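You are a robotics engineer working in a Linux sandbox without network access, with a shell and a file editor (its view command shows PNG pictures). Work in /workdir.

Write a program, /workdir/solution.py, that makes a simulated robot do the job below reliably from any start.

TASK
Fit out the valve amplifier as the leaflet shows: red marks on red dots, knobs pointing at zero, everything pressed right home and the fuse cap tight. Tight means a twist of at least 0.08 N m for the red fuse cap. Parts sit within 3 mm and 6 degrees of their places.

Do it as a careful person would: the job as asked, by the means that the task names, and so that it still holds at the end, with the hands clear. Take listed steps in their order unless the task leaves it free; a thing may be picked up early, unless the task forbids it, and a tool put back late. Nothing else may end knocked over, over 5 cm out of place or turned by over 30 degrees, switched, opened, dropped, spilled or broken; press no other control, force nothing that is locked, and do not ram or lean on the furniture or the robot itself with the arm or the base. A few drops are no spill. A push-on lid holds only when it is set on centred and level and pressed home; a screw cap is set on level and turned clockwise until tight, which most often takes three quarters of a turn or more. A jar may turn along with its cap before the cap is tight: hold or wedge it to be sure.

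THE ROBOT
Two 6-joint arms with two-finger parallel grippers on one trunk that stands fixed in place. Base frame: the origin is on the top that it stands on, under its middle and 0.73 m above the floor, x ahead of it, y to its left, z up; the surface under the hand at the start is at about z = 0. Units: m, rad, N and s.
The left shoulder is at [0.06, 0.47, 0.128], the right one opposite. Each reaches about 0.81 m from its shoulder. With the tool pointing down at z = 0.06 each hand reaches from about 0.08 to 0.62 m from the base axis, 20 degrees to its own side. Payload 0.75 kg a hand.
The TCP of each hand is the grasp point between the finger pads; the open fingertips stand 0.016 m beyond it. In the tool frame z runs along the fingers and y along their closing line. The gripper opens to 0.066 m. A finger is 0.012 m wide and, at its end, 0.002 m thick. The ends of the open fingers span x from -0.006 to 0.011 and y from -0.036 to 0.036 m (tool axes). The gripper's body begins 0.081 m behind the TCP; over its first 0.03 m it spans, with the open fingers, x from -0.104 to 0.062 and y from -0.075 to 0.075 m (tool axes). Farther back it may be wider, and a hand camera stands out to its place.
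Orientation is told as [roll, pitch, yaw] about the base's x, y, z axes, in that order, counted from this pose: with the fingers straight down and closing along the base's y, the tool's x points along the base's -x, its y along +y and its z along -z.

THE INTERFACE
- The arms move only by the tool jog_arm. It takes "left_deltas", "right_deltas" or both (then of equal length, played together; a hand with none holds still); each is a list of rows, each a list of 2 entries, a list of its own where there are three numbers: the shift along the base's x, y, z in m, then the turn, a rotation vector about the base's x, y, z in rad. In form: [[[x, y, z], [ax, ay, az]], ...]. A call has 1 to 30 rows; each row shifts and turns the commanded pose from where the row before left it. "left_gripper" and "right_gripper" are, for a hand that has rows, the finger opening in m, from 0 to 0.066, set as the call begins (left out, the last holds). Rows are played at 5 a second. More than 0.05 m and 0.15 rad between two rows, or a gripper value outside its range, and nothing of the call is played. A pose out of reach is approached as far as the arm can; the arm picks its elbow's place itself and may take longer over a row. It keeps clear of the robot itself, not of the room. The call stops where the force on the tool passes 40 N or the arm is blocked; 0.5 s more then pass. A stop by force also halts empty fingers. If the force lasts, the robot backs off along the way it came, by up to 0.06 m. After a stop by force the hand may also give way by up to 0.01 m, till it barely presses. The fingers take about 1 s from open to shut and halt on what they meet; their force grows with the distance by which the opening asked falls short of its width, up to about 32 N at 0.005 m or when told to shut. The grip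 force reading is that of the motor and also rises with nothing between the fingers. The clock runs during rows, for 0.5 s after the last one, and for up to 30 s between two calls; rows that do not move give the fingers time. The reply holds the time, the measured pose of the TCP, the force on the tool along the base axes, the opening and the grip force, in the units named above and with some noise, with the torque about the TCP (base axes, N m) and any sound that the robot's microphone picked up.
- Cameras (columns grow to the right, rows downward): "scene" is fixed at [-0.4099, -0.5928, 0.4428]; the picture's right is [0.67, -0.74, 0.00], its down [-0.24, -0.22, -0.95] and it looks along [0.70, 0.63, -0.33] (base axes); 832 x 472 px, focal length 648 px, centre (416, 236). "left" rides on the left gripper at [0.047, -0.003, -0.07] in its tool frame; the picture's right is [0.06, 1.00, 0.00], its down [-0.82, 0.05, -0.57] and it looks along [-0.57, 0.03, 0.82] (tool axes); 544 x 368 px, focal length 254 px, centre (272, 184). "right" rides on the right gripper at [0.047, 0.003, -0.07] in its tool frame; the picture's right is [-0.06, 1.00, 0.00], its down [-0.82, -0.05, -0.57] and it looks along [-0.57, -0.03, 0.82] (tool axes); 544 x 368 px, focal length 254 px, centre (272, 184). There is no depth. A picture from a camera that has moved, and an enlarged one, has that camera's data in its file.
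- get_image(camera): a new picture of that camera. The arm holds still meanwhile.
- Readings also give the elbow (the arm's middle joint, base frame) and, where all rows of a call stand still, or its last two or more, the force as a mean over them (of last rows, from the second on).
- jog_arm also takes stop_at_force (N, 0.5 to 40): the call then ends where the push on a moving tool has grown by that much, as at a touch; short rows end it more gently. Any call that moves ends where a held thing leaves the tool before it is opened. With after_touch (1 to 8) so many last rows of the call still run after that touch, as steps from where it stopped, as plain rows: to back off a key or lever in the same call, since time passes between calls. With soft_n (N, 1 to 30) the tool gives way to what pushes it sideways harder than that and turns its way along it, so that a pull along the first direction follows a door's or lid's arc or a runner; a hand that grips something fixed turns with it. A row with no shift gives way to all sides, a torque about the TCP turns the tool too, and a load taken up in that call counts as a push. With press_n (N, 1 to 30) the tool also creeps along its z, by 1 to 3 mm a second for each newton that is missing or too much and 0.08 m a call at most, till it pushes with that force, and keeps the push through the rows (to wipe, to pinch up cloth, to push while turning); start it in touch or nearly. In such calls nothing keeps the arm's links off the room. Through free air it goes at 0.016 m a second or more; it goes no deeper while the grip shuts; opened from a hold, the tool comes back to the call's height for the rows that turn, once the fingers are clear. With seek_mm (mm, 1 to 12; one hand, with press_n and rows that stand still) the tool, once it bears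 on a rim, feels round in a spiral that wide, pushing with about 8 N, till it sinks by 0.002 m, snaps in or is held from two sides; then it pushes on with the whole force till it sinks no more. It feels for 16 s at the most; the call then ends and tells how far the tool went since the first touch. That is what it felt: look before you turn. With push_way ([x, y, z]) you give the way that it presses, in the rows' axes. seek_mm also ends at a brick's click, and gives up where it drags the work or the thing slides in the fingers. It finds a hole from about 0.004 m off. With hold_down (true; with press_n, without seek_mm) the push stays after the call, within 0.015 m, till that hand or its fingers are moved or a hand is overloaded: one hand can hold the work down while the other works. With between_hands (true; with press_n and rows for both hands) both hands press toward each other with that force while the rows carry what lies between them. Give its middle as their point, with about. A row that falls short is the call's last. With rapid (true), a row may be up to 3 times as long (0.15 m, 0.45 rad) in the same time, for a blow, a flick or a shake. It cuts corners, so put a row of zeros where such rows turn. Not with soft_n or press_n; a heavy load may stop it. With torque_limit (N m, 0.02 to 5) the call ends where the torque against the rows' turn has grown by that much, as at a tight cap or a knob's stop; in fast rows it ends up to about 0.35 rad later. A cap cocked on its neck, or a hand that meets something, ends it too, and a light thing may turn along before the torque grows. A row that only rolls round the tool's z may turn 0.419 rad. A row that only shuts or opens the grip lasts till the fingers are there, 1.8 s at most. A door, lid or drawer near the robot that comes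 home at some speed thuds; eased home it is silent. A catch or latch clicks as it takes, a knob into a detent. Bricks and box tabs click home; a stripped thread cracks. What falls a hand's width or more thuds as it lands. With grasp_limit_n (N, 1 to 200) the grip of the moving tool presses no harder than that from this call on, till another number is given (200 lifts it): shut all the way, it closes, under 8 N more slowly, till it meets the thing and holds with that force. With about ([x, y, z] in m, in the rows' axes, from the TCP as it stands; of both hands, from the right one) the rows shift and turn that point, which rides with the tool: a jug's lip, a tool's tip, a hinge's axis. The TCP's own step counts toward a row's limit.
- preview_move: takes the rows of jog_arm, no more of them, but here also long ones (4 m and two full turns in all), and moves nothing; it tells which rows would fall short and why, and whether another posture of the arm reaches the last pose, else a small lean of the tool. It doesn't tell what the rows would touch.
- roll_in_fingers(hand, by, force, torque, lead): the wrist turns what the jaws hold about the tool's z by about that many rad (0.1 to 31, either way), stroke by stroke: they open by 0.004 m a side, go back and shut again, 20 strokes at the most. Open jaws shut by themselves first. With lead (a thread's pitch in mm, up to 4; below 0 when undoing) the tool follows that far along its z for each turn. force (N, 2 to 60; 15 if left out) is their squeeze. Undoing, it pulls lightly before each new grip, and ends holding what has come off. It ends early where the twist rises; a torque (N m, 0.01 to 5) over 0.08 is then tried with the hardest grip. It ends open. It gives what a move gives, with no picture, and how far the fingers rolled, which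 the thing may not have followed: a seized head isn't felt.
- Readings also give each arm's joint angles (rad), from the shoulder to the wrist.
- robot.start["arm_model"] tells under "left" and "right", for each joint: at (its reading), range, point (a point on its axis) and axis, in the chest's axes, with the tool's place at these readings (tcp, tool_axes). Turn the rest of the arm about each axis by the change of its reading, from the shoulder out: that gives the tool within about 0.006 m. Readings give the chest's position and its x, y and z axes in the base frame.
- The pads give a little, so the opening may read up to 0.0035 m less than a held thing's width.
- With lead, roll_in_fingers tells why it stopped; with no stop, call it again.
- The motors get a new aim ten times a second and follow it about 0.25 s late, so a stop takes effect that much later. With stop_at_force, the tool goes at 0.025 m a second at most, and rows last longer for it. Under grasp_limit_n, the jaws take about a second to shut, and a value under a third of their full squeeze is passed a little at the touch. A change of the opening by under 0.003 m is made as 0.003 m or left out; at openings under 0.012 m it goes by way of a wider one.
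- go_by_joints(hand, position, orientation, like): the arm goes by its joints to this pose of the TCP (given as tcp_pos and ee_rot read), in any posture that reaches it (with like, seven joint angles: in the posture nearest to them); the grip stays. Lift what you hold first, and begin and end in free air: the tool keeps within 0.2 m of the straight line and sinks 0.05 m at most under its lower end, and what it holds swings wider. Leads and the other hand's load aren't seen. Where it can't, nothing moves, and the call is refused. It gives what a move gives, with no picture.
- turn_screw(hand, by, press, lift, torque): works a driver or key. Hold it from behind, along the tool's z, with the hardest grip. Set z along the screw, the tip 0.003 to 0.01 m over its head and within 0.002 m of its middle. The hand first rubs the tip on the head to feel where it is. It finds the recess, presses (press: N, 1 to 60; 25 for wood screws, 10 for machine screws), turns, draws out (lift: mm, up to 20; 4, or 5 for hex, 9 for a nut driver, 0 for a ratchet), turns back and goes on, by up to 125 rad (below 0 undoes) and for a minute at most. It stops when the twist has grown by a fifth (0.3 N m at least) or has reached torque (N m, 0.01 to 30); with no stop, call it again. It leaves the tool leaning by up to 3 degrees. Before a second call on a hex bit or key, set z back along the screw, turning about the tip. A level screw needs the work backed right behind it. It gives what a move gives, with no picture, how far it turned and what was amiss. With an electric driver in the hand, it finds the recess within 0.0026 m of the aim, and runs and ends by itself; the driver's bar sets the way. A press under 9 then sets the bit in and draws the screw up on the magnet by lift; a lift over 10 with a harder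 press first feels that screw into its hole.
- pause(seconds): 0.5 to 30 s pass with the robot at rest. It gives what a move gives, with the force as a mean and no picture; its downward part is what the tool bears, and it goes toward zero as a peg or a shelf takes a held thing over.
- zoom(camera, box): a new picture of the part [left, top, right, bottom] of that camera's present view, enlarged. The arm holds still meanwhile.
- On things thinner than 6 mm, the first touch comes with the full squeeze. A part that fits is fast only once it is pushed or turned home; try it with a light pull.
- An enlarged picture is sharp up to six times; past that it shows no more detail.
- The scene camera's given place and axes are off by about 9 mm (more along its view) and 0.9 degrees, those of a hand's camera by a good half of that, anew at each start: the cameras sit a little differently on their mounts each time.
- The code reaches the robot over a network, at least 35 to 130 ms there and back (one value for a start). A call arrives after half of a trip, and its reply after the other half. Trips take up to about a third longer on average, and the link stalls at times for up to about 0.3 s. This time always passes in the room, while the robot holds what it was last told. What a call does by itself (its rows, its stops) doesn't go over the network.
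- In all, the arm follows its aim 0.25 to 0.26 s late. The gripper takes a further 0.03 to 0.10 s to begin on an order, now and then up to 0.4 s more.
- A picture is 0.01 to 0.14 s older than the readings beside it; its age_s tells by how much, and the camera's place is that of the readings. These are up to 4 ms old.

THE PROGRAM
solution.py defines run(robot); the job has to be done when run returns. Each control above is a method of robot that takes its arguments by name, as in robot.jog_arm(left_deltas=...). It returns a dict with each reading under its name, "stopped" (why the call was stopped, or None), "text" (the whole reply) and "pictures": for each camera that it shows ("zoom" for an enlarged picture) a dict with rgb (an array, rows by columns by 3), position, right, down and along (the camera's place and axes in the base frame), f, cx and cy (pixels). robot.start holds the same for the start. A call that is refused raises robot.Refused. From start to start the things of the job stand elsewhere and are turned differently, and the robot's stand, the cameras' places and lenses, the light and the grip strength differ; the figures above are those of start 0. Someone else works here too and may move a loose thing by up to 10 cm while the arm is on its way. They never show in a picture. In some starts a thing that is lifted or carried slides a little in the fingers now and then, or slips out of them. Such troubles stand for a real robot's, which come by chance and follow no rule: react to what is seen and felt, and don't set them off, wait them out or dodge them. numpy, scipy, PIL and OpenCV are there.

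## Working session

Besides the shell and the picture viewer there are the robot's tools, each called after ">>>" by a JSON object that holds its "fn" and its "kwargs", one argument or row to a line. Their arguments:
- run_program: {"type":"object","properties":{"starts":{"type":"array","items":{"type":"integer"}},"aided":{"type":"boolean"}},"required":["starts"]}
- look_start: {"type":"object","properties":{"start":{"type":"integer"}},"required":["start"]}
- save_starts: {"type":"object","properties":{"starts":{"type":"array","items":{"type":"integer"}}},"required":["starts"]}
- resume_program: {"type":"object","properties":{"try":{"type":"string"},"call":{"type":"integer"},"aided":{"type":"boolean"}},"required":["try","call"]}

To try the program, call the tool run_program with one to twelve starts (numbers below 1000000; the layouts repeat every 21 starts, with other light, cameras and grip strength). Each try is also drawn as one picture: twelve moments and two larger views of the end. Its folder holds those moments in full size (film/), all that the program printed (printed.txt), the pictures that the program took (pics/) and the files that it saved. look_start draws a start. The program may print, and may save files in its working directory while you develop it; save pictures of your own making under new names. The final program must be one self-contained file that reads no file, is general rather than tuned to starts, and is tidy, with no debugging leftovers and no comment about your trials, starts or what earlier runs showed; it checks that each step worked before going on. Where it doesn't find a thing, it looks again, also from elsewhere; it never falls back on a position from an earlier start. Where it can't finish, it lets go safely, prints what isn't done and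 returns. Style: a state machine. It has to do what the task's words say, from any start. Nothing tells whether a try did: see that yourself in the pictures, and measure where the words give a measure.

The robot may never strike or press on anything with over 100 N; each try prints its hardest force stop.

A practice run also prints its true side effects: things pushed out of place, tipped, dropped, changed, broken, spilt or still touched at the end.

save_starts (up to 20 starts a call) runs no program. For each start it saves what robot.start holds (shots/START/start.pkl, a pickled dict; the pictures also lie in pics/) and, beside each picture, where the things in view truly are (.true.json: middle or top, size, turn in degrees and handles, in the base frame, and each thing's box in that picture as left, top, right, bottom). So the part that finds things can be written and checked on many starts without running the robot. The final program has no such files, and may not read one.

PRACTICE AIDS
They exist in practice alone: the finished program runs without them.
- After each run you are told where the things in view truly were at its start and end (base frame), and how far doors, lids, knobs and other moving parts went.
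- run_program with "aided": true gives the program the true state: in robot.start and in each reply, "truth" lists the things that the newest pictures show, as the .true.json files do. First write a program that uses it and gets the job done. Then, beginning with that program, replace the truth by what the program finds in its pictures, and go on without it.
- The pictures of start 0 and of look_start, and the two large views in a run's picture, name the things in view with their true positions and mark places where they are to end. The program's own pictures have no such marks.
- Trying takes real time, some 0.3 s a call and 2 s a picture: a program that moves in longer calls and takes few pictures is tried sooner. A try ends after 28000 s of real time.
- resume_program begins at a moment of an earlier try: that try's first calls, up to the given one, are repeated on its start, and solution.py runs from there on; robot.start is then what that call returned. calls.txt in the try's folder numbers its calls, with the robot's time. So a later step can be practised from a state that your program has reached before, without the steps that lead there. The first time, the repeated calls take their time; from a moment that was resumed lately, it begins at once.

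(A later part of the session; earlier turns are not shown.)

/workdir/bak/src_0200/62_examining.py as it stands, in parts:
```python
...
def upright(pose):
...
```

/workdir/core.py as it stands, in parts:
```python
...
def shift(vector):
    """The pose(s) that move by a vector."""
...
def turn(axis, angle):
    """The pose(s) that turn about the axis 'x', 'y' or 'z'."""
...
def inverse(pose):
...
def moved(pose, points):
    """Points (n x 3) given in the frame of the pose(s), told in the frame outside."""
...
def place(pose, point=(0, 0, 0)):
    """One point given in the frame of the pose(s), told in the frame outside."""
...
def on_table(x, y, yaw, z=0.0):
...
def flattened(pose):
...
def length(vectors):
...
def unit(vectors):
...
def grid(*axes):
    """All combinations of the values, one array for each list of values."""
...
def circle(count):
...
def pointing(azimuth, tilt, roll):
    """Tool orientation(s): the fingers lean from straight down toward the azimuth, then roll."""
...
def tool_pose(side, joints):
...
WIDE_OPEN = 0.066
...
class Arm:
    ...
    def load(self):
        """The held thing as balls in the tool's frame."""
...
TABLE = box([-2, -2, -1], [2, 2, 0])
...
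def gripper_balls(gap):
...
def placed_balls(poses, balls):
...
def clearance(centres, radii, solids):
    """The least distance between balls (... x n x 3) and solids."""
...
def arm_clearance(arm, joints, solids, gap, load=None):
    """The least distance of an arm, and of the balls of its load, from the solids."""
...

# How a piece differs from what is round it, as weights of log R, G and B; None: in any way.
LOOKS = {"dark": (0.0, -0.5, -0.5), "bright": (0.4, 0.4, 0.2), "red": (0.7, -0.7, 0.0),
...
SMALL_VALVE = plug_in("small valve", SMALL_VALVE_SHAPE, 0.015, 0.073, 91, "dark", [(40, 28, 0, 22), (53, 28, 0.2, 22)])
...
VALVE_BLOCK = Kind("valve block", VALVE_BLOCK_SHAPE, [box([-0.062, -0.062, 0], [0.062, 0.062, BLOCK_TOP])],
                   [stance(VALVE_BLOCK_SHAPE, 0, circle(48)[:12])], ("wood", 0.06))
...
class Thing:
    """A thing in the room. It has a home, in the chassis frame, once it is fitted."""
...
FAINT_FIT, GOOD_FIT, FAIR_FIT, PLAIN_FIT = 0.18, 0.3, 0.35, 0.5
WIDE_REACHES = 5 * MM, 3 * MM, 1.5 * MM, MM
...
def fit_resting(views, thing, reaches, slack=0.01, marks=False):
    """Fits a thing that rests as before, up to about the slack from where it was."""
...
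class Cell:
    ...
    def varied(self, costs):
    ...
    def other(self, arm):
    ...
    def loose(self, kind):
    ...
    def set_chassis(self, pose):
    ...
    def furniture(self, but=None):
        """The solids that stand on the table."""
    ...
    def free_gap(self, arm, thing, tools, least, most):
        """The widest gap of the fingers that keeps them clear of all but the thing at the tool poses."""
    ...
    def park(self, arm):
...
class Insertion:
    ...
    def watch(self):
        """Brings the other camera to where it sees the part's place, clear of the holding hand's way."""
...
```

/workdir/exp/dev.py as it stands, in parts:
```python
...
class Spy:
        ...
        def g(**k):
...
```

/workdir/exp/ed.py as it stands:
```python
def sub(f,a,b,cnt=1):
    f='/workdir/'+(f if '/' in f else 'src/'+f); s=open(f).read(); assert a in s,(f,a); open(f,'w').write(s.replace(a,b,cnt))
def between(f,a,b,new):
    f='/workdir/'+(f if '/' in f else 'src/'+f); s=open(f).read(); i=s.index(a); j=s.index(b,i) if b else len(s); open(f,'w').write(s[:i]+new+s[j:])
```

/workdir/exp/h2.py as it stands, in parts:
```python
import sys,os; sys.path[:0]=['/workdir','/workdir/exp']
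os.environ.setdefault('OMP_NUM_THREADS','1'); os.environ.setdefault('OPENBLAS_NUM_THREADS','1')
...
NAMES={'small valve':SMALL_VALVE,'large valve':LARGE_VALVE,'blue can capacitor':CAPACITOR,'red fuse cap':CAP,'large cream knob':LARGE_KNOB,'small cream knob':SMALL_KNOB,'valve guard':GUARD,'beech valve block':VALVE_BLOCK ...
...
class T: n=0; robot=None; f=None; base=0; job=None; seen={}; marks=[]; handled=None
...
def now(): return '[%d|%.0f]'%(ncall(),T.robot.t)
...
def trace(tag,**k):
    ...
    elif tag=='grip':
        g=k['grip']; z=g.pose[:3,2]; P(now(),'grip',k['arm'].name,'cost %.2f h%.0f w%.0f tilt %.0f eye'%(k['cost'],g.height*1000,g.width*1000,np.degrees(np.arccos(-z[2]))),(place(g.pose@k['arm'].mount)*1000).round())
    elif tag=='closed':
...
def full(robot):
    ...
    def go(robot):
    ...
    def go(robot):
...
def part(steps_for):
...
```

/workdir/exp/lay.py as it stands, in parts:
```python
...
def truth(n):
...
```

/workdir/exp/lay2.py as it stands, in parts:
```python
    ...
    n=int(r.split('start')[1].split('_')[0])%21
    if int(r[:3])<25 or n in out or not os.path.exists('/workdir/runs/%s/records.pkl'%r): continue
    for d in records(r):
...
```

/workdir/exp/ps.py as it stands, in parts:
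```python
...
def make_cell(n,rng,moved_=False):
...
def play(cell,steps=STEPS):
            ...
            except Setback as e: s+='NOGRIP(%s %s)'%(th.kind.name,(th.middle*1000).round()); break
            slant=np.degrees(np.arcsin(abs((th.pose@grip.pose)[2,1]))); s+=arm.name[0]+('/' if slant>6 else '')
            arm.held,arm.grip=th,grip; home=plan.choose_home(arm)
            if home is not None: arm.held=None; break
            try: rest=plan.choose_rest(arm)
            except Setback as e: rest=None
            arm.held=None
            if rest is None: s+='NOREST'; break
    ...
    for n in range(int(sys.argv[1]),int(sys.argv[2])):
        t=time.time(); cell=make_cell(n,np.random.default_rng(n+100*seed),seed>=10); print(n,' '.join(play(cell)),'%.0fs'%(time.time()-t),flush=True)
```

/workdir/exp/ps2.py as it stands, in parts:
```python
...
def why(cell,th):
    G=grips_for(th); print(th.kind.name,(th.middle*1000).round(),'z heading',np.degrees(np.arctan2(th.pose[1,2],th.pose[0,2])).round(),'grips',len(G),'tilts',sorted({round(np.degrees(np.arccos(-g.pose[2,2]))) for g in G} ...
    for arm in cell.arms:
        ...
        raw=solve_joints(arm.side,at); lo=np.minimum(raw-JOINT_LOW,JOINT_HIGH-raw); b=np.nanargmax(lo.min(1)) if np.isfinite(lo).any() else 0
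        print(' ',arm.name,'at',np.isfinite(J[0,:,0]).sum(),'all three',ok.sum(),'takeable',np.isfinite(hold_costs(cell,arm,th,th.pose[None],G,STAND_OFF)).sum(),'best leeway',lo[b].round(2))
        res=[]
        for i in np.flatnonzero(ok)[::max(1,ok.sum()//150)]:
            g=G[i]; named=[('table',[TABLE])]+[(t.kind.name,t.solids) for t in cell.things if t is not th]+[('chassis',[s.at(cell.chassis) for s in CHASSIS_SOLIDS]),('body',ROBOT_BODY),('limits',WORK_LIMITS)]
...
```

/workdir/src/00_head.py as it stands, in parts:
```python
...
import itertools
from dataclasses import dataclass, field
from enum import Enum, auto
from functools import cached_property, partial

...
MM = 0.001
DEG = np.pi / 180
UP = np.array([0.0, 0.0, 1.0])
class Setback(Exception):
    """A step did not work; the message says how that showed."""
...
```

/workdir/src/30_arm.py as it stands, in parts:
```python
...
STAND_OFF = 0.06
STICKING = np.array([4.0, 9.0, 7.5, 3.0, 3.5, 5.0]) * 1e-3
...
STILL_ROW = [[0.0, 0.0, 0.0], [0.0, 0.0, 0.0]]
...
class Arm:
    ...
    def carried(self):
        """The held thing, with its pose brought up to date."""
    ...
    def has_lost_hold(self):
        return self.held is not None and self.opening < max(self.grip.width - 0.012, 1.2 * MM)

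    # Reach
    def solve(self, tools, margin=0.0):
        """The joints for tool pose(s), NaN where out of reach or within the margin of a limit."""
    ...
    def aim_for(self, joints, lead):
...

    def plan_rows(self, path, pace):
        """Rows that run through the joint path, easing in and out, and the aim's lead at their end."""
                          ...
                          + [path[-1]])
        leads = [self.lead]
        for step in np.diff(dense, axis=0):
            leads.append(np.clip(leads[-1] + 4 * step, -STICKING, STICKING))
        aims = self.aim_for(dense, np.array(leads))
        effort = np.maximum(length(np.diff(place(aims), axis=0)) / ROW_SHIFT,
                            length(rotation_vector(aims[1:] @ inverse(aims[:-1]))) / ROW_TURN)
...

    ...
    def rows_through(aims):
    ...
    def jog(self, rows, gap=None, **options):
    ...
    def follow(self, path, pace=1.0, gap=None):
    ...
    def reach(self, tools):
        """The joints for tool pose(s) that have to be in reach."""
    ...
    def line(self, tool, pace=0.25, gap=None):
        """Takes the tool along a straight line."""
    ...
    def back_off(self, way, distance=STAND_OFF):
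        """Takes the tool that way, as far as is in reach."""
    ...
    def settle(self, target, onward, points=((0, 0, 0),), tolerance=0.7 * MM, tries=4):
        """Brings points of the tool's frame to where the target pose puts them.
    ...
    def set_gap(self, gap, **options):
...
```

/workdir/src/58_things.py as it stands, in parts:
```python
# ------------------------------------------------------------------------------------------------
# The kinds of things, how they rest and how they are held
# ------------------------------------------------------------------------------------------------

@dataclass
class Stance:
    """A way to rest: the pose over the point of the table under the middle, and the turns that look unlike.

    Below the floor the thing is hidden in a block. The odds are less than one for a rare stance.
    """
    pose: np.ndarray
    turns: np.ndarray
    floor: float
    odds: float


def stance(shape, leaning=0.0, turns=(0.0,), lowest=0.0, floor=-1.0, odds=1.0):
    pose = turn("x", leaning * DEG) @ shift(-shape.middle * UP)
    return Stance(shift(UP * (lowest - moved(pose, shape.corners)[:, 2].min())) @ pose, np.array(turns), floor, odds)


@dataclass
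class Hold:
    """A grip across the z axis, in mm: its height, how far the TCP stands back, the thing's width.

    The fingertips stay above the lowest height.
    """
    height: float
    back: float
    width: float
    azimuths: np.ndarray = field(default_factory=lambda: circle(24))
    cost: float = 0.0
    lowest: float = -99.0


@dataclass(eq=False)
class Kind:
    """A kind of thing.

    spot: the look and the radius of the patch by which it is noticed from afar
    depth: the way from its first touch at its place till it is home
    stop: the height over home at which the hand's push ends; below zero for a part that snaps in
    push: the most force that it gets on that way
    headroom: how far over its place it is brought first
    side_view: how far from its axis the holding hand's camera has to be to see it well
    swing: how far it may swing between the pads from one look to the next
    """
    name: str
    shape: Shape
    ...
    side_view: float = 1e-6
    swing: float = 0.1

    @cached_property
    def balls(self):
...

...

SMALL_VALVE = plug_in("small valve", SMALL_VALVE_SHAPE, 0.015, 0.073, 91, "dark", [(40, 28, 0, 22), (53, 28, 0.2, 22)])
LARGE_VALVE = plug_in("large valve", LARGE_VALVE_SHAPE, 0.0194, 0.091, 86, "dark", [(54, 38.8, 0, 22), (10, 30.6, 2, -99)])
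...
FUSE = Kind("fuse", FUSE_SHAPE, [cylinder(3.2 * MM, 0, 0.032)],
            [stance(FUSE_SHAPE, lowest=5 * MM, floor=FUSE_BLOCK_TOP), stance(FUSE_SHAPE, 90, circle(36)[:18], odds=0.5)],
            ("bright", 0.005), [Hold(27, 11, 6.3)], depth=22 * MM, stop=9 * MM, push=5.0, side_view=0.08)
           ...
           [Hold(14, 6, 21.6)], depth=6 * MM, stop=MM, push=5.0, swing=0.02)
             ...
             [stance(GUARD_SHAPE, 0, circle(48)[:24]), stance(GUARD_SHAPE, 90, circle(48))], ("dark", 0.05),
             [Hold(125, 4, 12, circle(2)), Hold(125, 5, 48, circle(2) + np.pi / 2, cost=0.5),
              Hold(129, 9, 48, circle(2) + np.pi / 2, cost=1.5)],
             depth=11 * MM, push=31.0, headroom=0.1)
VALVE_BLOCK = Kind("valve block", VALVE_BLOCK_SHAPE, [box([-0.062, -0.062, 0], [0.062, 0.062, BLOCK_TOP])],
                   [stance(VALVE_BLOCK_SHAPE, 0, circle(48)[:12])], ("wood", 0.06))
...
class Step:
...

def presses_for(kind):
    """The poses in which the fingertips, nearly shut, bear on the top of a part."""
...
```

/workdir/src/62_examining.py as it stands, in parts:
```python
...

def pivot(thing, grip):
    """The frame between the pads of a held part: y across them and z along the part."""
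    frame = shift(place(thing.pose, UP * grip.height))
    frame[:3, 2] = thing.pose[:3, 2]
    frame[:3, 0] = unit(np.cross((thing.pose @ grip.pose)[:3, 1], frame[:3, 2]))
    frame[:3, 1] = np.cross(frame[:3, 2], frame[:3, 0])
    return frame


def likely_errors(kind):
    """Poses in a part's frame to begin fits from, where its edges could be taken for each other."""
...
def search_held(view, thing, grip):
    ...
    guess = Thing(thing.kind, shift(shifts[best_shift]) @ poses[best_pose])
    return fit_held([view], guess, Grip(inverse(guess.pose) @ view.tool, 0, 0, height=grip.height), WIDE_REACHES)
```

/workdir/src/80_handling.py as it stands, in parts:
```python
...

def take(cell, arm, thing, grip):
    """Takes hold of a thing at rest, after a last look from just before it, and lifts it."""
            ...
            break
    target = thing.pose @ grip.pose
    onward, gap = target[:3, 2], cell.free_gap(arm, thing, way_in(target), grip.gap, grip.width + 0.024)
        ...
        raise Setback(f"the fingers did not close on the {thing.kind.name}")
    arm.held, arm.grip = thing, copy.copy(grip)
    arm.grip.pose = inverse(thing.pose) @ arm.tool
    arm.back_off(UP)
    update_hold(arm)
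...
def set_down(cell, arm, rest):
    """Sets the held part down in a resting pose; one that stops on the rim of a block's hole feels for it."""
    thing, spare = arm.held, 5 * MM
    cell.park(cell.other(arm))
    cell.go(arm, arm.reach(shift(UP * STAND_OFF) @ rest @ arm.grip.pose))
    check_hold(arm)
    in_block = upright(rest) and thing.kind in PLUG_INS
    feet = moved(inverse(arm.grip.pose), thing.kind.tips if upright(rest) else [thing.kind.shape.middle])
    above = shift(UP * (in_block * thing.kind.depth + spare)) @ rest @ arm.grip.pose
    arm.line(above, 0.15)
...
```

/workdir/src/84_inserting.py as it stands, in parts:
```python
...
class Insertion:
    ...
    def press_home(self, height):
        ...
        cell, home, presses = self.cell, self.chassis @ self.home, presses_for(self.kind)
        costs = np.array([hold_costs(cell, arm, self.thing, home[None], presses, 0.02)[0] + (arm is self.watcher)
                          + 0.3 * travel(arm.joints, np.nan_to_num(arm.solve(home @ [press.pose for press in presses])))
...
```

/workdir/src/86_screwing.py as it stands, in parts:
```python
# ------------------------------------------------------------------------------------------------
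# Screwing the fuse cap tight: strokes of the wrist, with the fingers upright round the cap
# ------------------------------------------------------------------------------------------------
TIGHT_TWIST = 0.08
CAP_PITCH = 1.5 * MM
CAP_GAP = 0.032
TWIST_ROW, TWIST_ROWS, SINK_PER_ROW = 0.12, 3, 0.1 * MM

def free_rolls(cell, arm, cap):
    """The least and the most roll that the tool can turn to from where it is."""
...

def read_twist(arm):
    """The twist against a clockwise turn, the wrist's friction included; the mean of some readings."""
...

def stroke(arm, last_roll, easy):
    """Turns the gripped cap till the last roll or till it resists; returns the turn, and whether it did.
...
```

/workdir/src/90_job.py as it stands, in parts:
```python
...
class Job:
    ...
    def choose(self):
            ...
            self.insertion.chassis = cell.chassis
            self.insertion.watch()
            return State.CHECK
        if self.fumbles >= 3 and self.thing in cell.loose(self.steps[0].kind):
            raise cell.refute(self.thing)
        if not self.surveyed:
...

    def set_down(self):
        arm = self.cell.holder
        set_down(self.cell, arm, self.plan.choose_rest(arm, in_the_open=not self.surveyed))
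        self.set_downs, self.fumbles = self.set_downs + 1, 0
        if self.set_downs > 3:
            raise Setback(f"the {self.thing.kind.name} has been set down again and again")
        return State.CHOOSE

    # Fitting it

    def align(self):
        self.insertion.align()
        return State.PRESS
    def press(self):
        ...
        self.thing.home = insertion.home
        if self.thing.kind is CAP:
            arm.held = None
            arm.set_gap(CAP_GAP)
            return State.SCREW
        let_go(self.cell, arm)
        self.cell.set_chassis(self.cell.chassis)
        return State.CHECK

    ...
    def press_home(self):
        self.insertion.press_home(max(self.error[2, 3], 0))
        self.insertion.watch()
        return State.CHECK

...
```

```bash
cd /workdir; cat > /tmp/e5.py <<'E'
import sys; sys.path.insert(0,'/workdir/exp')
from ed import *
sub('00_head.py','from dataclasses import dataclass, field','from dataclasses import dataclass, field, replace')
sub('00_head.py','from functools import cached_property, partial','from functools import cache, cached_property, partial')
sub('58_things.py','''    azimuths: np.ndarray = field(default_factory=lambda: circle(24))
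''','''    azimuth: float = 0.0
''')
sub('58_things.py','''    swing: how far it may swing between the pads from one look to the next
''','''    swing: how far it may swing between the pads from one look to the next
    sides: from how many sides round its z axis it can be gripped in the same way
''')
sub('58_things.py','''    swing: float = 0.1
''','''    swing: float = 0.1
    sides: int = 24
''')
between('58_things.py','             [Hold(125, 4, 12, circle(2))','VALVE_BLOCK = Kind','''             [Hold(125, 4, 12), Hold(125, 5, 48, 90 * DEG, cost=0.5)], depth=11 * MM, push=31.0, headroom=0.1, sides=2)
''')
between('58_things.py','@dataclass\nclass Grip','def presses_for','''@dataclass
class Grip:
    """The tool's pose in a thing's frame, the open fingers' least gap, the thing's width, and its place along the pads."""
    pose: np.ndarray
    gap: float
    cost: float
    width: float = 0.0
    back: float = 0.0


def grips_at(kind, hold):
    """The grips of a hold that keep the hand clear of the part.

    A grip costs more if it leans, or if the hand's camera would see the part only from its end.
    """
    tilt, gap = DEG * np.arange(-135, 136, 7.5), hold.width * MM + 0.009
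    poses = shift(UP * hold.height * MM) @ pointing(hold.azimuth, tilt, 0) @ shift(-UP * hold.back * MM)
    costs = hold.cost + 0.6 * (tilt / (45 * DEG)) ** 2
    costs += 4 * np.maximum(1 - length(place(poses, CAMERA_ON_TOOL)[:, :2]) / kind.side_view, 0).clip(max=0.5)
    room = clearance(*placed_balls(poses, gripper_balls(gap + 0.008)), kind.solids)
    good = (room > 2 * MM) & (moved(poses, FINGERTIP)[..., 2].min(1) > hold.lowest * MM)
    return [Grip(pose, gap, cost, hold.width * MM, hold.back * MM) for pose, cost in zip(poses[good], costs[good])]


def rim_grips():
    """Grips on the edge of the guard's roof, by which it can be turned round while it lies on its side."""
    along, tilt, roll = grid([-0.03, 0, 0.03], DEG * np.arange(-45, 46, 15), circle(2))
    edges = shift(np.outer(along, [1, 0, 0]) + MM * np.array([0, 28, 105.5])) @ turn("x", -90 * DEG)
    costs = 2 + 30 * np.abs(along) + 0.6 * (tilt / (45 * DEG)) ** 2
    return [Grip(pose, 0.013, cost, 2 * MM, 8 * MM)
            for pose, cost in zip(edges @ pointing(0, tilt, roll) @ shift(-UP * 8 * MM), costs)]


@cache
def grips_for(kind):
    """All grips on a kind of part: those from one side, then the same from each other side."""
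    grips = [grip for hold in kind.holds for grip in grips_at(kind, hold)] + (rim_grips() if kind is GUARD else [])
    return [replace(grip, pose=side @ grip.pose) for side in turn("z", circle(kind.sides)) for grip in grips]


''')
between('62_examining.py','def pivot(','def likely_errors','''def pivot(thing, grip):
    """The frame between the pads that hold a part: y across them and z along the part."""
    frame = thing.pose @ grip.pose @ shift(UP * grip.back)
    frame[:3, 0] = unit(np.cross(frame[:3, 1], thing.pose[:3, 2] - 1e-3 * frame[:3, 2]))
    frame[:3, 2] = np.cross(frame[:3, 0], frame[:3, 1])
    return frame


''')
sub('62_examining.py','Grip(inverse(guess.pose) @ view.tool, 0, 0, height=grip.height)','replace(grip, pose=inverse(guess.pose) @ view.tool)')
sub('80_handling.py','''    arm.held, arm.grip = thing, copy.copy(grip)
    arm.grip.pose = inverse(thing.pose) @ arm.tool
''','''    arm.held, arm.grip = thing, replace(grip, pose=inverse(thing.pose) @ arm.tool)
''')
sub('30_arm.py','''        return self.held is not None and self.opening < max(self.grip.width - 0.012, 1.2 * MM)
''','''        """Whether the fingers have shut on nothing; with a very thin thing their opening does not tell."""
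        return bool(self.held and self.grip.width > 4 * MM and self.opening < max(self.grip.width - 0.012, 1.2 * MM))
''')
sub('30_arm.py','''        leads = [self.lead]
        for step in np.diff(dense, axis=0):
            leads.append(np.clip(leads[-1] + 4 * step, -STICKING, STICKING))
        aims = self.aim_for(dense, np.array(leads))
''','''        leads = self.leads_for(dense)
        aims = self.aim_for(dense, leads)
''')
sub('30_arm.py','''    def plan_rows(''','''    def leads_for(self, path):
        """By how much the aim has to lead the joints along a path, against their friction."""
        leads = [self.lead]
        for step in np.diff(path, axis=0):
            leads.append(np.clip(leads[-1] + 4 * step, -STICKING, STICKING))
        return np.array(leads)

    def plan_rows(''')
open('/workdir/src/74_planning.py','w').write('''# ------------------------------------------------------------------------------------------------
# Planning a part's way home. Where no one grip suits both ends, the part is set down on the way
# and taken again, by either hand: upright if that will do (a valve in the block, anything else on
# the table), or else lying in the open.
# ------------------------------------------------------------------------------------------------

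LEG_COST, LAST_RESORT = 1.5, 30.0
# The costs that are good enough without any rest on the way, and with upright rests alone.
GOOD_ENOUGH = 2.5, 7.5


def tool_costs(cell, arm, thing, tools, gap, rise):
    """How awkward the tool poses are, infinite where they can't be had.

    The hand has to be able to come and go along its fingers, and to lift the thing by the rise.
    """
    costs = np.full(len(tools), np.inf)
    joints = arm.solve(np.array([tools, shift(UP * rise) @ tools, tools @ shift(-UP * STAND_OFF)]), 0.03)
    fine = np.flatnonzero(np.ptp(joints, axis=0).max(-1) < 0.9)
    for some in np.array_split(fine, len(fine) // 300 + 1):
        room = arm_clearance(arm, joints[:, some], cell.furniture(thing), gap).min(0)
        over_table = arm_clearance(arm, joints[0, some], [TABLE], gap)
        leeway = arm.leeway(joints[:, some]).min(0)
        awkward = np.maximum(1 - leeway / 0.25, 0) ** 2 + np.maximum(1 - room / 0.012, 0) * 1.5
        costs[some] = np.where((room > 1.5 * MM) & (over_table > 0.5 * MM), awkward, np.inf)
    return costs


def hold_costs(cell, arm, thing, places, grips, rise=STAND_OFF, most_slant=10 * DEG):
    """How ill each grip suits the thing at each place: places by grips. The fingers should close level."""
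    poses, gaps = np.array([grip.pose for grip in grips]), np.array([grip.gap for grip in grips])
    slants = np.arcsin(np.abs(places[:, 2, :3] @ poses[:, :3, 1].T).clip(max=1))
    from_above = places[:, 2, :3] @ poses[:, :3, 2].T < 0.05
    costs = np.full(slants.shape, np.inf)
    for gap in np.unique(gaps):
        rows, columns = np.nonzero((slants < most_slant) & from_above & (gaps == gap))
        costs[rows, columns] = tool_costs(cell, arm, thing, places[rows] @ poses[columns], gap, rise)
    return costs + slants / (15 * DEG) + [grip.cost for grip in grips]


def fitting_costs(cell, arm, thing, step, grips):
    """As hold_costs, at the step's homes. It helps if the hand's own camera sees the red mark."""
    poses = np.array([grip.pose for grip in grips])
    costs = 0.5 * np.array([grip.cost for grip in grips])
    if thing.kind in PLUG_INS:
        costs += 0.25 * (1 + unit(place(poses, CAMERA_ON_TOOL)[:, :2])[:, 1])
    rise = thing.kind.depth + thing.kind.headroom
    return costs + hold_costs(cell, arm, thing, cell.chassis @ step.homes, grips, rise)


def open_places(cell, thing, pose, yaws, count):
    """The pose, taken to some of the places on the table that are well clear of all else."""
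    poses = on_table(*grid(np.arange(0.11, 0.52, 0.03), np.arange(-0.33, 0.34, 0.03), yaws)) @ pose
    free = clearance(*placed_balls(poses, thing.kind.balls), cell.furniture(thing)) > 0.022
    return poses[cell.random.permutation(np.flatnonzero(free))[:count]]


def standing_places(cell, thing):
    """Poses in which the thing can be stood upright, but for its turn."""
    if thing.kind in PLUG_INS:
        others = [other.middle for other in cell.things if other is not thing and other.kind in PLUG_INS]
        return shift(np.reshape([hole for hole in holes_for(thing.kind, cell.things)
                                 if all(length((hole - middle)[:2]) > 0.03 for middle in others)], (-1, 3)))
    yaws, count = (circle(12)[:6], 400) if thing.kind is GUARD else ([0.0], 40 * (thing.kind is not FUSE))
    return open_places(cell, thing, thing.kind.stances[0].pose, yaws, count)


def lying_places(cell, thing):
    """Poses in which the thing can be laid down, but for its turn."""
    can_lie = thing.kind in (*PLUG_INS, GUARD)
    return open_places(cell, thing, thing.kind.stances[can_lie].pose, circle(12), 300 * can_lie)


class Plan:
    """What it costs to get a part home with each grip, and from each rest.

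    places: where it could be set down; a rest is such a place and a turn about the part's own axis
    tables: hold_costs at the places; arms by places by sides by grips from one side
    direct, endings: the costs of getting home at once, and in the best way; arms by sides by grips
    remaining: the costs from the rests on; places by turns
    """

    def __init__(self, cell, thing, step):
        self.cell, self.thing, self.step = cell, thing, step
        self.grips, self.sides = grips_for(thing.kind), thing.kind.sides
        self.places, self.remaining = np.empty((0, 4, 4)), np.empty((0, self.sides))
        self.finders = [standing_places, lying_places]
        direct = self.by_sides(lambda arm: fitting_costs(cell, arm, thing, replace(step, turns=np.zeros(1)), self.grips))
        self.direct = np.min([np.roll(direct[:, 0], side, 1)
                              for side in range(0, self.sides, self.sides // len(step.turns))], 0)
        self.tables = direct[:, :0]
        self.endings = self.direct + (0 if thing.turn_known else np.inf)

    def by_sides(self, costs_for):
        costs = np.array([costs_for(arm) for arm in self.cell.arms], np.float32)
        return costs.reshape(*costs.shape[:2], self.sides, len(self.grips) // self.sides)

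    def spread(self, endings, remaining):
        """Lowers the endings and the remaining costs by what each makes of the other."""
        endings, remaining = endings.copy(), remaining.copy()
        for _ in range(3):
            for side in range(self.sides):
                onward = (self.tables + np.roll(endings, side, 1)[:, None]).min((0, 2, 3))
                remaining[:, side] = np.minimum(remaining[:, side], LEG_COST + onward)
            for side in range(self.sides):
                onward = (self.tables + remaining[:, side, None, None]).min(1, initial=np.inf)
                endings = np.minimum(endings, np.roll(onward, -side, 1))
        return endings, remaining

    def widen(self):
        """Takes the next kind of rests into the plan. The mark of a part is sure to show only when it stands."""
        places = self.finders.pop(0)(self.cell, self.thing)
        table = self.by_sides(lambda arm: hold_costs(self.cell, arm, self.thing, places, self.grips))
        self.places, self.tables = np.vstack([self.places, places]), np.hstack([self.tables, table])
        unknown = np.full((len(self.places), self.sides), LAST_RESORT, np.float32)
        self.endings, self.remaining = self.spread(self.direct, unknown)
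        if not self.thing.turn_known:
            standing = np.where(upright(self.places)[:, None], self.remaining, unknown)
            self.endings, self.remaining = self.spread(self.direct + np.inf, standing)

    def choose_grip(self):
        """The arm and the grip with which to take the part from where it rests."""
        cell, thing = self.cell, self.thing
        first = cell.varied(self.by_sides(
            lambda arm: hold_costs(cell, arm, thing, thing.pose[None], self.grips, most_slant=35 * DEG))[:, 0])
        for enough in GOOD_ENOUGH:
            if np.isfinite(first).any() and (first + self.endings).min() > enough:
                self.widen()
        costs = (first + self.endings).reshape(len(cell.arms), -1)
        if not np.isfinite(costs).any():
            raise Setback(f"no hand can take the {thing.kind.name} from where it is")
        which, index = np.unravel_index(costs.argmin(), costs.shape)
        trace("grip", cost=costs.min(), arm=cell.arms[which], grip=self.grips[index])
        return cell.arms[which], self.grips[index]

    def rest_costs(self, arm):
        """All rests, and what it costs to get the held part home by way of each."""
        rests = (self.places[:, None] @ turn("z", circle(self.sides))).reshape(-1, 4, 4)
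        return rests, hold_costs(self.cell, arm, self.thing, rests, [arm.grip])[:, 0] + self.remaining.ravel()

    def choose_home(self, arm):
        """The held part's home in the chassis frame, or None if it has to be set down first."""
        costs = fitting_costs(self.cell, arm, self.thing, self.step, [arm.grip])[:, 0]
        by_way_of_rests = self.rest_costs(arm)[1].min(initial=np.inf)
        trace("place", cost=costs.min(), index=by_way_of_rests)
        direct = self.thing.turn_known and costs.min() < by_way_of_rests + 0.5
        return self.step.homes[self.cell.varied(costs).argmin()] if direct else None

    def choose_rest(self, arm, in_the_open=False):
        """Where to set the held part down, or None if there is no place for it as it is held."""
        while True:
            rests, costs = self.rest_costs(arm)
            costs[upright(rests) & (in_the_open and self.thing.kind in PLUG_INS)] = np.inf
            if costs.min(initial=np.inf) < LAST_RESORT or not self.finders:
                return rests[self.cell.varied(costs).argmin()] if np.isfinite(costs).any() else None
            self.widen()

    def last_rest(self, arm):
        """Any place in the open on which the held part can be lowered, level or as it hangs now."""
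        rest = self.choose_rest(arm, in_the_open=True)
        if rest is None:
            pose = shift(-arm.carried().middle) @ arm.held.pose
            pose[2, 3] -= moved(pose, self.thing.kind.shape.corners)[:, 2].min()
            places = open_places(self.cell, self.thing, pose, circle(12), 300)
            rest = places[tool_costs(self.cell, arm, self.thing, places @ arm.grip.pose, arm.grip.gap, STAND_OFF).argmin()]
        return rest
''')
sub('80_handling.py','''    thing, spare = arm.held, 5 * MM
    cell.park(cell.other(arm))
    cell.go(arm, arm.reach(shift(UP * STAND_OFF) @ rest @ arm.grip.pose))
    check_hold(arm)
    in_block = upright(rest) and thing.kind in PLUG_INS
''','''    thing, spare = arm.held, 5 * MM
    in_block = upright(rest) and thing.kind in PLUG_INS
    rest = rest @ shift(-PINS_MIDDLE * in_block)
    cell.park(cell.other(arm))
    cell.go(arm, arm.reach(shift(UP * STAND_OFF) @ rest @ arm.grip.pose))
    check_hold(arm)
''')
sub('52_chassis.py','JACKS = ','PINS_MIDDLE = MM * np.array([0, 1, 0])\nJACKS = ')
sub('84_inserting.py','hold_costs(cell, arm, self.thing, home[None], presses, 0.02)[0] + (arm is self.watcher)','hold_costs(cell, arm, self.thing, home[None], presses, 0.02, 35 * DEG)[0] + (arm is self.watcher)')
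between('90_job.py','    def set_down(self):','    # Fitting it','''    def set_down(self):
        arm, self.fumbles = self.cell.holder, 0
        rest = self.plan.choose_rest(arm, in_the_open=not self.surveyed)
        if rest is None:
            raise Setback(f"there is no place for the {self.thing.kind.name} as it is held")
        set_down(self.cell, arm, rest)
        self.set_downs += 1
        if self.set_downs > 4:
            raise Setback(f"the {self.thing.kind.name} has been set down again and again")
        return State.CHOOSE

''')
sub('90_job.py','set_down(self.cell, arm, self.plan.choose_rest(arm, in_the_open=not self.surveyed))\n\n\ndef run','set_down(self.cell, arm, self.plan.last_rest(arm))\n\n\ndef run')
between('86_screwing.py','def free_rolls','def read_twist','''def longest_stroke(cell, arm, cap, home):
    """The joints for a long clockwise stroke round the cap, with the fingers leaning as little as can be."""
    hold, best = CAP.holds[0], []
    for tilt in DEG * np.array([0, 6, -6, 12, -12, 18, -18, 25, -25]):
        tools = (home @ shift(UP * (hold.height + 2) * MM) @ pointing(np.arange(4 * np.pi, 0, -TWIST_ROW), tilt, 0)
                 @ shift(-UP * hold.back * MM))
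        joints = arm.solve(tools, 0.025)
        free = arm_clearance(arm, np.nan_to_num(joints), cell.furniture(cap), CAP_GAP) > MM
        joined = free[1:] & free[:-1] & (np.abs(np.diff(joints, axis=0)).max(1) < 2 * TWIST_ROW)
        best = max([best, *np.split(joints, np.flatnonzero(~joined) + 1)], key=len)
        if len(best) * TWIST_ROW > 1.8:
            break
    if len(best) < 2 * TWIST_ROWS + 1:
        raise Setback(f"the {arm.name} arm cannot get at the fuse cap")
    return best


''')
between('86_screwing.py','def stroke(',None,'''def stroke(arm, path, easy):
    """Turns the gripped cap along the joint path till it resists; returns the rows played, and whether it did.

    easy collects the twists of the free turning. A cap that holds fast pushes the hand aside.
    """
    start, leads, played, resists = place(arm.tool), arm.leads_for(path), 0, False
    aims = shift(-np.outer(np.arange(len(path)), UP * SINK_PER_ROW)) @ arm.aim_for(path, leads)
    while not resists and played + TWIST_ROWS < len(path):
        reply = arm.jog(arm.rows_through(aims[played:played + TWIST_ROWS + 1]))
        played += TWIST_ROWS
        twist, aside = read_twist(arm), length((place(arm.tool) - start)[:2])
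        resists = bool(reply["stopped"]) or aside > 3 * MM or (len(easy) > 1 and twist > np.median(easy) + TIGHT_TWIST)
        trace("twist", roll=played * TWIST_ROW, twist=twist, aside=aside / MM, sunk=(start - place(arm.tool))[2] / MM, resists=resists)
        if not resists:
            easy.append(twist)
    arm.lead = leads[played]
    arm.jog([[(UP * max(played * SINK_PER_ROW - (start - place(arm.tool))[2], 0)).tolist(), STILL_ROW[1]]])
    return played, resists


def screw_tight(cell, arm, cap, chassis):
    """Screws on the cap that stands on its holder, till it resists at once under a new grip as well."""
    path = longest_stroke(cell, arm, cap, chassis @ cap.home)
    first = tool_pose(arm.side, path[0])
    cell.go(arm, arm.reach(shift(UP * 0.035) @ first), CAP_GAP)
    arm.line(first, 0.15)
    easy, resisted, total = [], False, 0
    while total * TWIST_ROW < MOST_TURN:
        arm.settle(first, -UP)
        arm.set_gap(0.0)
        if abs(arm.opening - CAP.holds[0].width * MM) > 4 * MM:
            raise Setback("the fuse cap is not between the fingers")
        played, resists = stroke(arm, path, easy)
        arm.set_gap(CAP_GAP)
        if resisted and resists and played <= 2 * TWIST_ROWS:
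            return arm.back_off(UP)
        arm.follow(path[played::-1])
        resisted, total = resists, total + played
    raise Setback("the fuse cap does not come tight")
''')
sub('86_screwing.py','CAP_PITCH = 1.5 * MM\n','MOST_TURN = 8 * np.pi\n')
sub('86_screwing.py',', with the fingers upright round the cap',' round it')
between('90_job.py','        if self.thing.kind is CAP:\n            arm.held = None','        return State.CHECK\n\n    def screw','''        let_go(self.cell, arm)
        self.cell.set_chassis(self.cell.chassis)
''')
sub('exp/h2.py',"'cost %.2f h%.0f w%.0f tilt %.0f eye'%(k['cost'],g.height*1000,","'cost %.2f h%.0f w%.0f tilt %.0f eye'%(k['cost'],place(g.pose,UP*g.back)[2]*1000,")
E
python3 /tmp/e5.py; python3 build.py; sed -n '/def press(self)/,/def press_home/p' src/90_job.py
```

```text
2761 lines
    def press(self):
        insertion, arm = self.insertion, self.insertion.arm
        if not insertion.press():
            insertion.lift()
            return State.ALIGN
        self.thing.home = insertion.home
        let_go(self.cell, arm)
        self.cell.set_chassis(self.cell.chassis)
        return State.CHECK

    def screw(self):
        insertion = self.insertion
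        self.cell.park(insertion.watcher)
        screw_tight(self.cell, insertion.arm, self.thing, insertion.chassis)
        insertion.presses += 1
        insertion.watch()
        return State.CHECK

    def check(self):
        insertion, kind = self.insertion, self.thing.kind
        self.error = error = insertion.inspect()
        insertion.looks += 1
        if error is None and not insertion.snapped:
            if insertion.looks >= 3:
                self.insertion = None
                raise self.cell.refute(self.thing)
            raise Setback(f"the {kind.name} does not show in its place")
        if kind is CAP and not insertion.presses:
            return State.SCREW
        seated = error is None or error[2, 3] < SEATED
        if insertion.presses < 2 and not (seated and (insertion.snapped or insertion.presses or kind is FUSE)):
            return State.SCREW if kind is CAP else State.PRESS_HOME
        if not seated and error[2, 3] > 2 * SEATED:
            print(f"Not done: the {kind.name} stands {error[2, 3] / MM:.0f} mm proud.")
        trace("done", job=self)
        self.steps.pop(0)
        self.thing = self.insertion = None
        self.setbacks = self.set_downs = self.fumbles = self.cell.unrest = 0
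        return State.CHOOSE

    def press_home(self):
```

```bash
cd /workdir; cat > /tmp/e6.py <<'E'
import sys; sys.path.insert(0,'/workdir/exp')
from ed import *
sub('86_screwing.py','def longest_stroke(cell, arm, cap, home):','def longest_stroke(cell, arm, cap):')
sub('86_screwing.py','tools = (home @ shift(UP * (hold.height + 2) * MM)','tools = (cap.pose @ shift(UP * (hold.height + 2) * MM)')
sub('86_screwing.py','''    if len(best) < 2 * TWIST_ROWS + 1:
        raise Setback(f"the {arm.name} arm cannot get at the fuse cap")
    return best
''','''    return best


def come_to_cap(cell, cap, height):
    """Puts the fingers round the cap, which stands that high over its home; returns the arm and its stroke."""
    arm = max(cell.arms, key=lambda arm: len(longest_stroke(cell, arm, cap)))
    cell.park(cell.other(arm))
    for looked in (False, True):
        path = longest_stroke(cell, arm, cap)
        if len(path) <= 2 * TWIST_ROWS:
            raise Setback("no hand can get at the fuse cap")
        if not looked:
            cell.go(arm, arm.reach(shift(UP * 0.04) @ tool_pose(arm.side, path[0])), CAP_GAP + 0.012)
            cap.pose = shift(-UP * height) @ last_look(cell, arm, Thing(CAP, shift(UP * height) @ cap.pose))
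    arm.line(tool_pose(arm.side, path[0]), 0.15)
    return arm, path
''')
between('86_screwing.py','def screw_tight(','    easy, resisted','''def screw_tight(cell, cap, height):
    """Screws on the cap that stands on its holder, till it resists at once under a new grip as well."""
    arm, path = come_to_cap(cell, cap, height)
''')
sub('86_screwing.py','arm.settle(first, -UP)','arm.settle(tool_pose(arm.side, path[0]), -UP)')
between('80_handling.py','def take(','    target = thing.pose @ grip.pose','''def last_look(cell, arm, thing):
    """The pose of a thing as the hand that is about to take it sees it."""
    view = close_look(cell, arm, thing, 0.012)
    fit = fit_resting([view], thing, WIDE_REACHES[:3], 4 * MM)
    trace("last look", view=view, thing=thing, fit=fit)
    if fit.score < GOOD_FIT:
        raise Setback(f"the {thing.kind.name} does not show before the fingers")
    return fit.pose


def take(cell, arm, thing, grip):
    """Takes hold of a thing at rest, after a last look from just before it, and lifts it."""
    cell.park(cell.other(arm))
    for _ in range(3):
        stand_off = way_in(thing.pose @ grip.pose)[:1]
        cell.go(arm, arm.reach(stand_off)[0], cell.free_gap(arm, thing, stand_off, grip.gap, WIDE_OPEN))
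        expected, thing.pose = thing.pose, last_look(cell, arm, thing)
        if length(place(thing.pose) - place(expected)) < 6 * MM:
            break
''')
between('90_job.py','    def screw(self):','    def check(self)','''    def screw(self):
        screw_tight(self.cell, self.thing, max(self.error[2, 3], 0))
        self.insertion.presses += 1
        self.insertion.return_to_watch()
        return State.CHECK

''')
sub('90_job.py','''        self.insertion.press_home(max(self.error[2, 3], 0))
        self.insertion.watch()
''','''        self.insertion.press_home(max(self.error[2, 3], 0))
        self.insertion.return_to_watch()
''')
sub('90_job.py','''            self.insertion.watch()
            return State.CHECK''','''            self.insertion.return_to_watch()
            return State.CHECK''')
E
python3 /tmp/e6.py; sed -i 's/return_to_watch()/watch()/' src/90_job.py; python3 build.py; cd exp; cat > /tmp/e7.py <<'E'
import sys; sys.path.insert(0,'/workdir/exp')
from ed import *
sub('exp/ps.py','''    items=[''','''    real=pickle.load(open('/workdir/exp/layouts.pkl','rb')).get(n) if not moved_ else None
    if real:
        cell.set_chassis(real['chassis']); cell.things=[Thing(KIND[k],p) for k,p,h in real['things']]
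        have={t.kind for t in cell.things}; tr={k:L for k,L in tr.items() if k in NAMES and NAMES[k] not in have}
    items=[''')
sub('exp/ps.py',"s+=arm.name[0]+('/' if slant>6 else '')","s+=arm.name[0]+('/' if slant>12 else '')+('R' if grip.width<0.003 else '')")
sub('exp/ps.py',"if home is not None: arm.held=None; break","""if home is not None:
                arm.held=None; s+='(%.0f|%.0f)'%(np.degrees(np.arccos(-grip.pose[2,2])),fitting_costs(cell,arm,th,step,[grip]).min())
                if th.kind is CAP: th.pose=cell.chassis@step.home; s+='S%s'%[len(longest_stroke(cell,a,th)) for a in cell.arms]
                break""")
sub('exp/ps.py',"'%.0fs'%(time.time()-t)","'%.0fs %dMB'%(time.time()-t,__import__('resource').getrusage(0).ru_maxrss/1024)")
E
python3 /tmp/e7.py; export OMP_NUM_THREADS=1; (timeout 560 python3 ps.py 0 11 > /tmp/a.txt 2>&1 &); timeout 560 python3 ps.py 11 21 > /tmp/b.txt 2>&1; sleep 5; cat /tmp/a.txt /tmp/b.txt | cut -c1-200
```

```text
2774 lines
0 ll(15|1) ll(15|0) l(15|0) ll(8|1) r(30|1) r(0|1)S[4, 50] ll(7|2) ll(7|1) r(38|1) 23s 220MB
1 ll(15|0) ? l(15|0) NOGRIP(capacitor [253. 257.  17.]) NOGRIP(fuse [ 472. -331.    4.]) r(8|1)S[1, 14] NOGRIP(large knob [103. 105.  10.]) NOGRIP(small knob [163. 105.  10.]) rl(52|2) 14s 220MB
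2 ll(15|0) ll(15|0) l_ll(15|0) l/l(22|4) r(30|1) r(0|1)S[12, 50] l(30|2) l(15|1) r(45|1) 44s 287MB
3 ll(15|0) ll(15|0) l(15|0) ll(22|5) ? r(0|1)S[10, 50] ll(0|1) l(15|1) rl(23|0) 32s 287MB
4 l(15|0) ll(15|0) ll(15|0) ll(22|4) r(30|1) r(0|1)S[11, 50] r(30|2) l(0|1) rl(23|0) 43s 287MB
5 l(15|0) l(15|0) l(15|0) NOGRIP(capacitor [188. 268.  17.]) r(52|2) r(8|1)S[1, 13] NOGRIP(large knob [93. 44. 10.]) NOGRIP(small knob [194. 127.  10.]) rR_rl(52|2) 22s 287MB
6 l(15|0) ll(15|0) l(15|0) ll(30|5) l(30|1) r(0|1)S[10, 50] l(0|1) r(15|1) rR_l(30|1) 30s 287MB
7 l(15|0) ll(15|0) ll(15|0) l_ll(15|2) r(30|1) r(15|1)S[10, 50] l(7|1) r(22|1) rl(23|0) 29s 287MB
8 ll(15|0) ll(15|0) l/l(15|0) l/l(22|4) r(30|1) r(0|1)S[11, 50] l(0|1) r(22|1) rl(23|0) 43s 288MB
9 l(15|0) NOGRIP(small valve [272. 351.  15.]) l(15|0) ll(15|2) r(30|1) r(0|1)S[13, 50] l(7|1) r(7|1) rl(15|0) 13s 288MB
10 l(15|0) l(15|0) l(15|0) l/_ll(15|1) l(30|1) r(0|1)S[15, 50] l(30|1) l(7|1) rl(15|0) 26s 288MB
11 l(30|1) l_ll(23|1) l/l(15|1) lr_r(30|5) r(30|1) r(15|1)S[15, 19] l(22|1) l(7|1) r(68|3) 55s 284MB
12 l(15|0) l(15|0) ll(15|0) ll(22|5) r(30|1) r(0|1)S[11, 50] l(0|1) r(15|1) rR_l(30|1) 31s 286MB
13 ll(15|0) l/l(15|0) l(15|0) l_ll(15|1) r(30|1) r(0|1)S[13, 50] r(22|2) l(7|1) rR_l(38|2) 43s 286MB
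14 l(15|1) l/(68|3) l/(52|6) ll(15|1) r(30|1) r(0|1)S[7, 50] ll(15|2) l(15|1) r(60|2) 29s 286MB
15 l(52|2) ll(15|1) l(45|3) ll_r(30|5) r(30|1) r(7|1)S[1, 50] r(30|2) r(22|1) r(75|3) 52s 288MB
16 l_l(45|1) ll(15|0) l(15|0) ll(15|2) ? r(0|1)S[13, 50] ll(0|1) l(15|1) rl(15|0) 28s 288MB
17 l(15|0) ll(15|0) ll(15|0) ll(22|4) r(30|1) r(0|1)S[12, 50] l(15|1) l(15|1) rl(23|0) 28s 288MB
18 l(15|1) ll(15|0) ll(15|0) l/_ll(15|1) ? r(38|2)S[50, 1] l(30|2) l(0|1) rr(7|0) 35s 288MB
19 l(15|0) l/l(15|0) ll(15|0) l_ll(8|1) ? r(7|1)S[50, 50] ll(0|1) r(7|1) rl(23|0) 33s 288MB
20 l(15|0) l(52|2) l(45|2) ll(8|1) l(23|1) r(15|2)S[50, 5] l(7|1) ll(0|1) r(67|3) 22s 288MB
```

```bash
cd /workdir/exp; rm layouts.pkl; sed -i 's/int(r\[:3\])<25/int(r[:3])<27/' lay2.py; python3 lay2.py | head -1; sed -i "s/g.height\*1000/place(g.pose,UP*g.back)[2]*1000/; s/G=grips_for(th);/G=grips_for(th.kind); G=[g for g in G if abs((th.pose@g.pose)[2,1])<0.57 and (th.pose@g.pose)[2,2]<0.05];/; s/th.pose\[None\],G,STAND_OFF))/th.pose[None],G,STAND_OFF,35*DEG))/; s/ok.sum()\/\/150/ok.sum()\/\/700/" ps2.py; python3 ps2.py 9:1 | cut -c1-150; python3 - <<'E'
from ps import *
cell=make_cell(9,np.random.default_rng(0)); b=cell.loose(VALVE_BLOCK)[0]
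for th in cell.loose(SMALL_VALVE): print(moved(inverse(flattened(b.pose))@th.pose,[[0,0,-0.016],[0,0,0],[0,0,0.073]])*1000)
print(truth(9)['beech valve block'],truth(9)['small valve'])
E
cd ..; grep -n "locate" runs/027_start30/log.txt | head -8 | cut -c1-120
```

```text
[6, 7, 8, 9, 10, 11, 12, 13, 14, 15]
layout 9
small valve [272. 351.  15.] z heading 9.0 grips 1125 tilts [0, 7, 8, 15, 22, 23, 30, 38, 45, 52, 60, 67, 68, 75, 82, 83, 90, 97, 98, 105, 112, 113, 1
  left at 969 all three 810 takeable 0 best leeway [0.9  0.93 0.86 2.99 0.85 2.39]
     ([(1.3, 'valve block'), (2.9, 'table')], 'h53 tilt 68 slant 15')
     ([(1.2, 'valve block'), (3.0, 'table')], 'h53 tilt 60 slant 15')
  right at 0 all three 0 takeable 0 best leeway [nan nan nan nan nan nan]
[[-79.9   75.47  16.08]
 [-64.1   77.98  15.74]
 [  7.98  89.47  14.19]]
[[-32.95 -31.65   4.39]
 [-33.13 -31.66  20.39]
 [-33.92 -31.71  93.39]]
[{'name': 'beech valve block', 'centre': [0.305, 0.27, 0.011], 'size': [0.124, 0.124, 0.021], 'yaw': -90.0, 'tilt': 0, 'foot_top_z': [0.0, 0.021], 'box': [256, 233, 343, 287]}] [{'name': 'small valve', 'centre': [0.269, 0.352, 0.015], 'size': [0.031, 0.031, 0.089], 'yaw': -79.0, 'tilt': 91, 'foot_top_z': [-0.008, 0.038], 'box': [241, 235, 283, 261]}, {'name': 'small valve', 'centre': [0.272, 0.237, 0.05], 'size': [0.031, 0.031, 0.089], 'yaw': -120.0, 'tilt': 0, 'foot_top_z': [0.005, 0.094], 'box': [287, 225, 308, 269]}]
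19:[119|232] locate [13] small valve 0.61 d [-1.  -0.3  1.1  0.3  0.8 -0. ] 
53:[166|287] locate [24] valve block 0.66 d [-0.3  1.2 -1.5  1.3  0.7  0.2] 
55:[169|290] locate [25] small valve 0.66 d [ 0.7 -0.1 -1.  -1.   0.1  0. ] 
64:[176|298] locate [27] valve block 0.67 d [ 0.6 -0.3  0.5 -0.4  0.3  0. ] 
66:[179|302] locate [28] small valve 0.64 d [  -0.3   -0.2    0.2   -0.    -0.2 -125.8] 
75:[186|308] locate [30] valve block 0.68 d [ 0.7 -0.2 -0.3  0.1 -0.   0.1] 
77:[189|310] locate [31] small valve 0.61 d [   1.1    0.3    0.9    0.9   -0.5 -125.3] 
104:[234|384] locate [43] large valve 0.62 d [-0.2 -0.9  1.2 -0.7  0.9  0. ] 
```

```bash
cd /workdir; sed -i 's/\[(40, 28, 0, 22), (53, 28, 0.2, 22)\])/\n                      [(40, 28, 0, 22), (53, 28, 0.2, 22), (61, 28, 1.5, 22)])/; s/91, "dark", $/91, "dark",/' src/58_things.py; sed -i 's/"dark", $/"dark",/' src/58_things.py; python3 build.py; grep -n "capacitor" runs/027_start36/log.txt | head -3 | cut -c1-100; awk '/== TAKE capacitor/{f=1} f' runs/027_start36/log.txt | head -40 | cut -c1-230
```

```text
2775 lines
10:   identify ['capacitor'] [[0.65, 0.1, 0.1, 0.08]]
15:[111|191] survey 1 12 leaflet 7; guard 9; valve block 5; fuse block 8; capacitor 3; fuse cap 8; l
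214:[400|587] == CHOOSE capacitor cpu 73
[417|611] == TAKE capacitor cpu 74
[417|611] grip left cost 9.72 h46 w34 tilt 38 eye [-2. 84. 77.]
[420|618] last look [86] capacitor 0.69 d [-2.5  1.2 -0.6  1.3  0.  -0. ] 
[423|624] !! stopped in row 6 (left hand): the force on the tool passed its limit at 57 N (the readings are from after the stop); the commanded pose is now the measured one 
[423|624] SETBACK TAKE Setback the left arm was held up: stopped in row 6 (left hand): the force on the tool passed its limit at 57 N (the readings are from after the stop); the commanded pose is now the measured one | take:2604 t
[423|624] == RECOVER capacitor cpu 75
[424|626] == FIND_CHASSIS capacitor cpu 75
[430|639] chassis right 30 [372.9 -69.5  -0.1  -0.   -0.    0.8] ([0.368, -0.073, 0.048], 0.0)
[430|639] == CHOOSE capacitor cpu 75
[430|639] == LOCATE capacitor cpu 75
[435|647] locate [87] valve block 0.68 d [ 1.1  0.7 -0.1  0.5  0.4 -0.1] 
[438|650] locate [88] capacitor 0.62 d [ 2.3 -1.4  0.5 -1.4 -0.1  0. ] 
[438|650] mark [89] capacitor 0.58 d [ 0.   0.4 -0.   0.1 -0.1 91.2]  mark 0.31 26
[441|656] mark [90] capacitor 0.53 d [-1.  -0.  -0.3  0.2  0.5 87. ]  mark 0.48 29
[441|656] == TAKE capacitor cpu 76
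[441|656] grip left cost 9.77 h46 w34 tilt 38 eye [84.  7. 77.]
[445|665] last look [91] capacitor 0.70 d [ 1.6  1.  -0.3 -0.5 -1.7 -0. ] 
[448|670] !! stopped in row 6 (left hand): the force on the tool passed its limit at 57 N (the readings are from after the stop); the commanded pose is now the measured one 
[448|670] SETBACK TAKE Setback the left arm was held up: stopped in row 6 (left hand): the force on the tool passed its limit at 57 N (the readings are from after the stop); the commanded pose is now the measured one | take:2604 t
[448|670] == RECOVER capacitor cpu 77
[449|672] == FIND_CHASSIS capacitor cpu 77
[455|685] chassis right 30 [373.6 -69.4   0.2  -0.   -0.    0.8] ([0.368, -0.073, 0.048], 0.0)
[455|685] == CHOOSE capacitor cpu 77
[455|685] == LOCATE capacitor cpu 77
[460|694] locate [92] valve block 0.70 d [-0.7 -0.7 -0.5 -0.2 -0.4  0. ] 
[463|697] locate [93] capacitor 0.60 d [ -1.8  -2.5   1.   -1.4   1.4 -86.9] 
[463|697] mark [94] capacitor 0.52 d [ -0.1   0.1   0.   -0.1   0.2 100.2]  mark 0.30 26
[466|703] mark [95] capacitor 0.48 d [-2.2  0.3 -0.4  0.5  0.3 89.6]  mark 0.42 30
[470|712] mark [96] capacitor 0.55 d [-1.2  1.7 -0.6  0.8  0.2 90.5]  mark 0.00 0
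[473|713] mark [97] capacitor 0.55 d [-0.8  2.1 -0.6  0.8  0.3 90.5]  mark 0.00 0
[473|713] == TAKE capacitor cpu 79
[473|713] grip left cost 9.91 h33 w34 tilt 38 eye [-2. 84. 64.]
[476|720] last look [98] capacitor 0.68 d [-2.6  2.  -0.8  1.6  0.1 -0. ] 
[479|725] !! stopped in row 6 (left hand): the force on the tool passed its limit at 53 N (the readings are from after the stop); the commanded pose is now the measured one 
[479|725] SETBACK TAKE Setback the left arm was held up: stopped in row 6 (left hand): the force on the tool passed its limit at 53 N (the readings are from after the stop); the commanded pose is now the measured one | take:2604 t
[479|725] == RECOVER capacitor cpu 80
[480|728] == FIND_CHASSIS capacitor cpu 80
[486|739] chassis right 30 [373.9 -68.2   0.1   0.1  -0.1   0.8] ([0.368, -0.073, 0.048], 0.0)
[486|739] == CHOOSE capacitor cpu 80
[486|739] SETBACK CHOOSE Missing the capacitor has to be looked for | choose:2577
```

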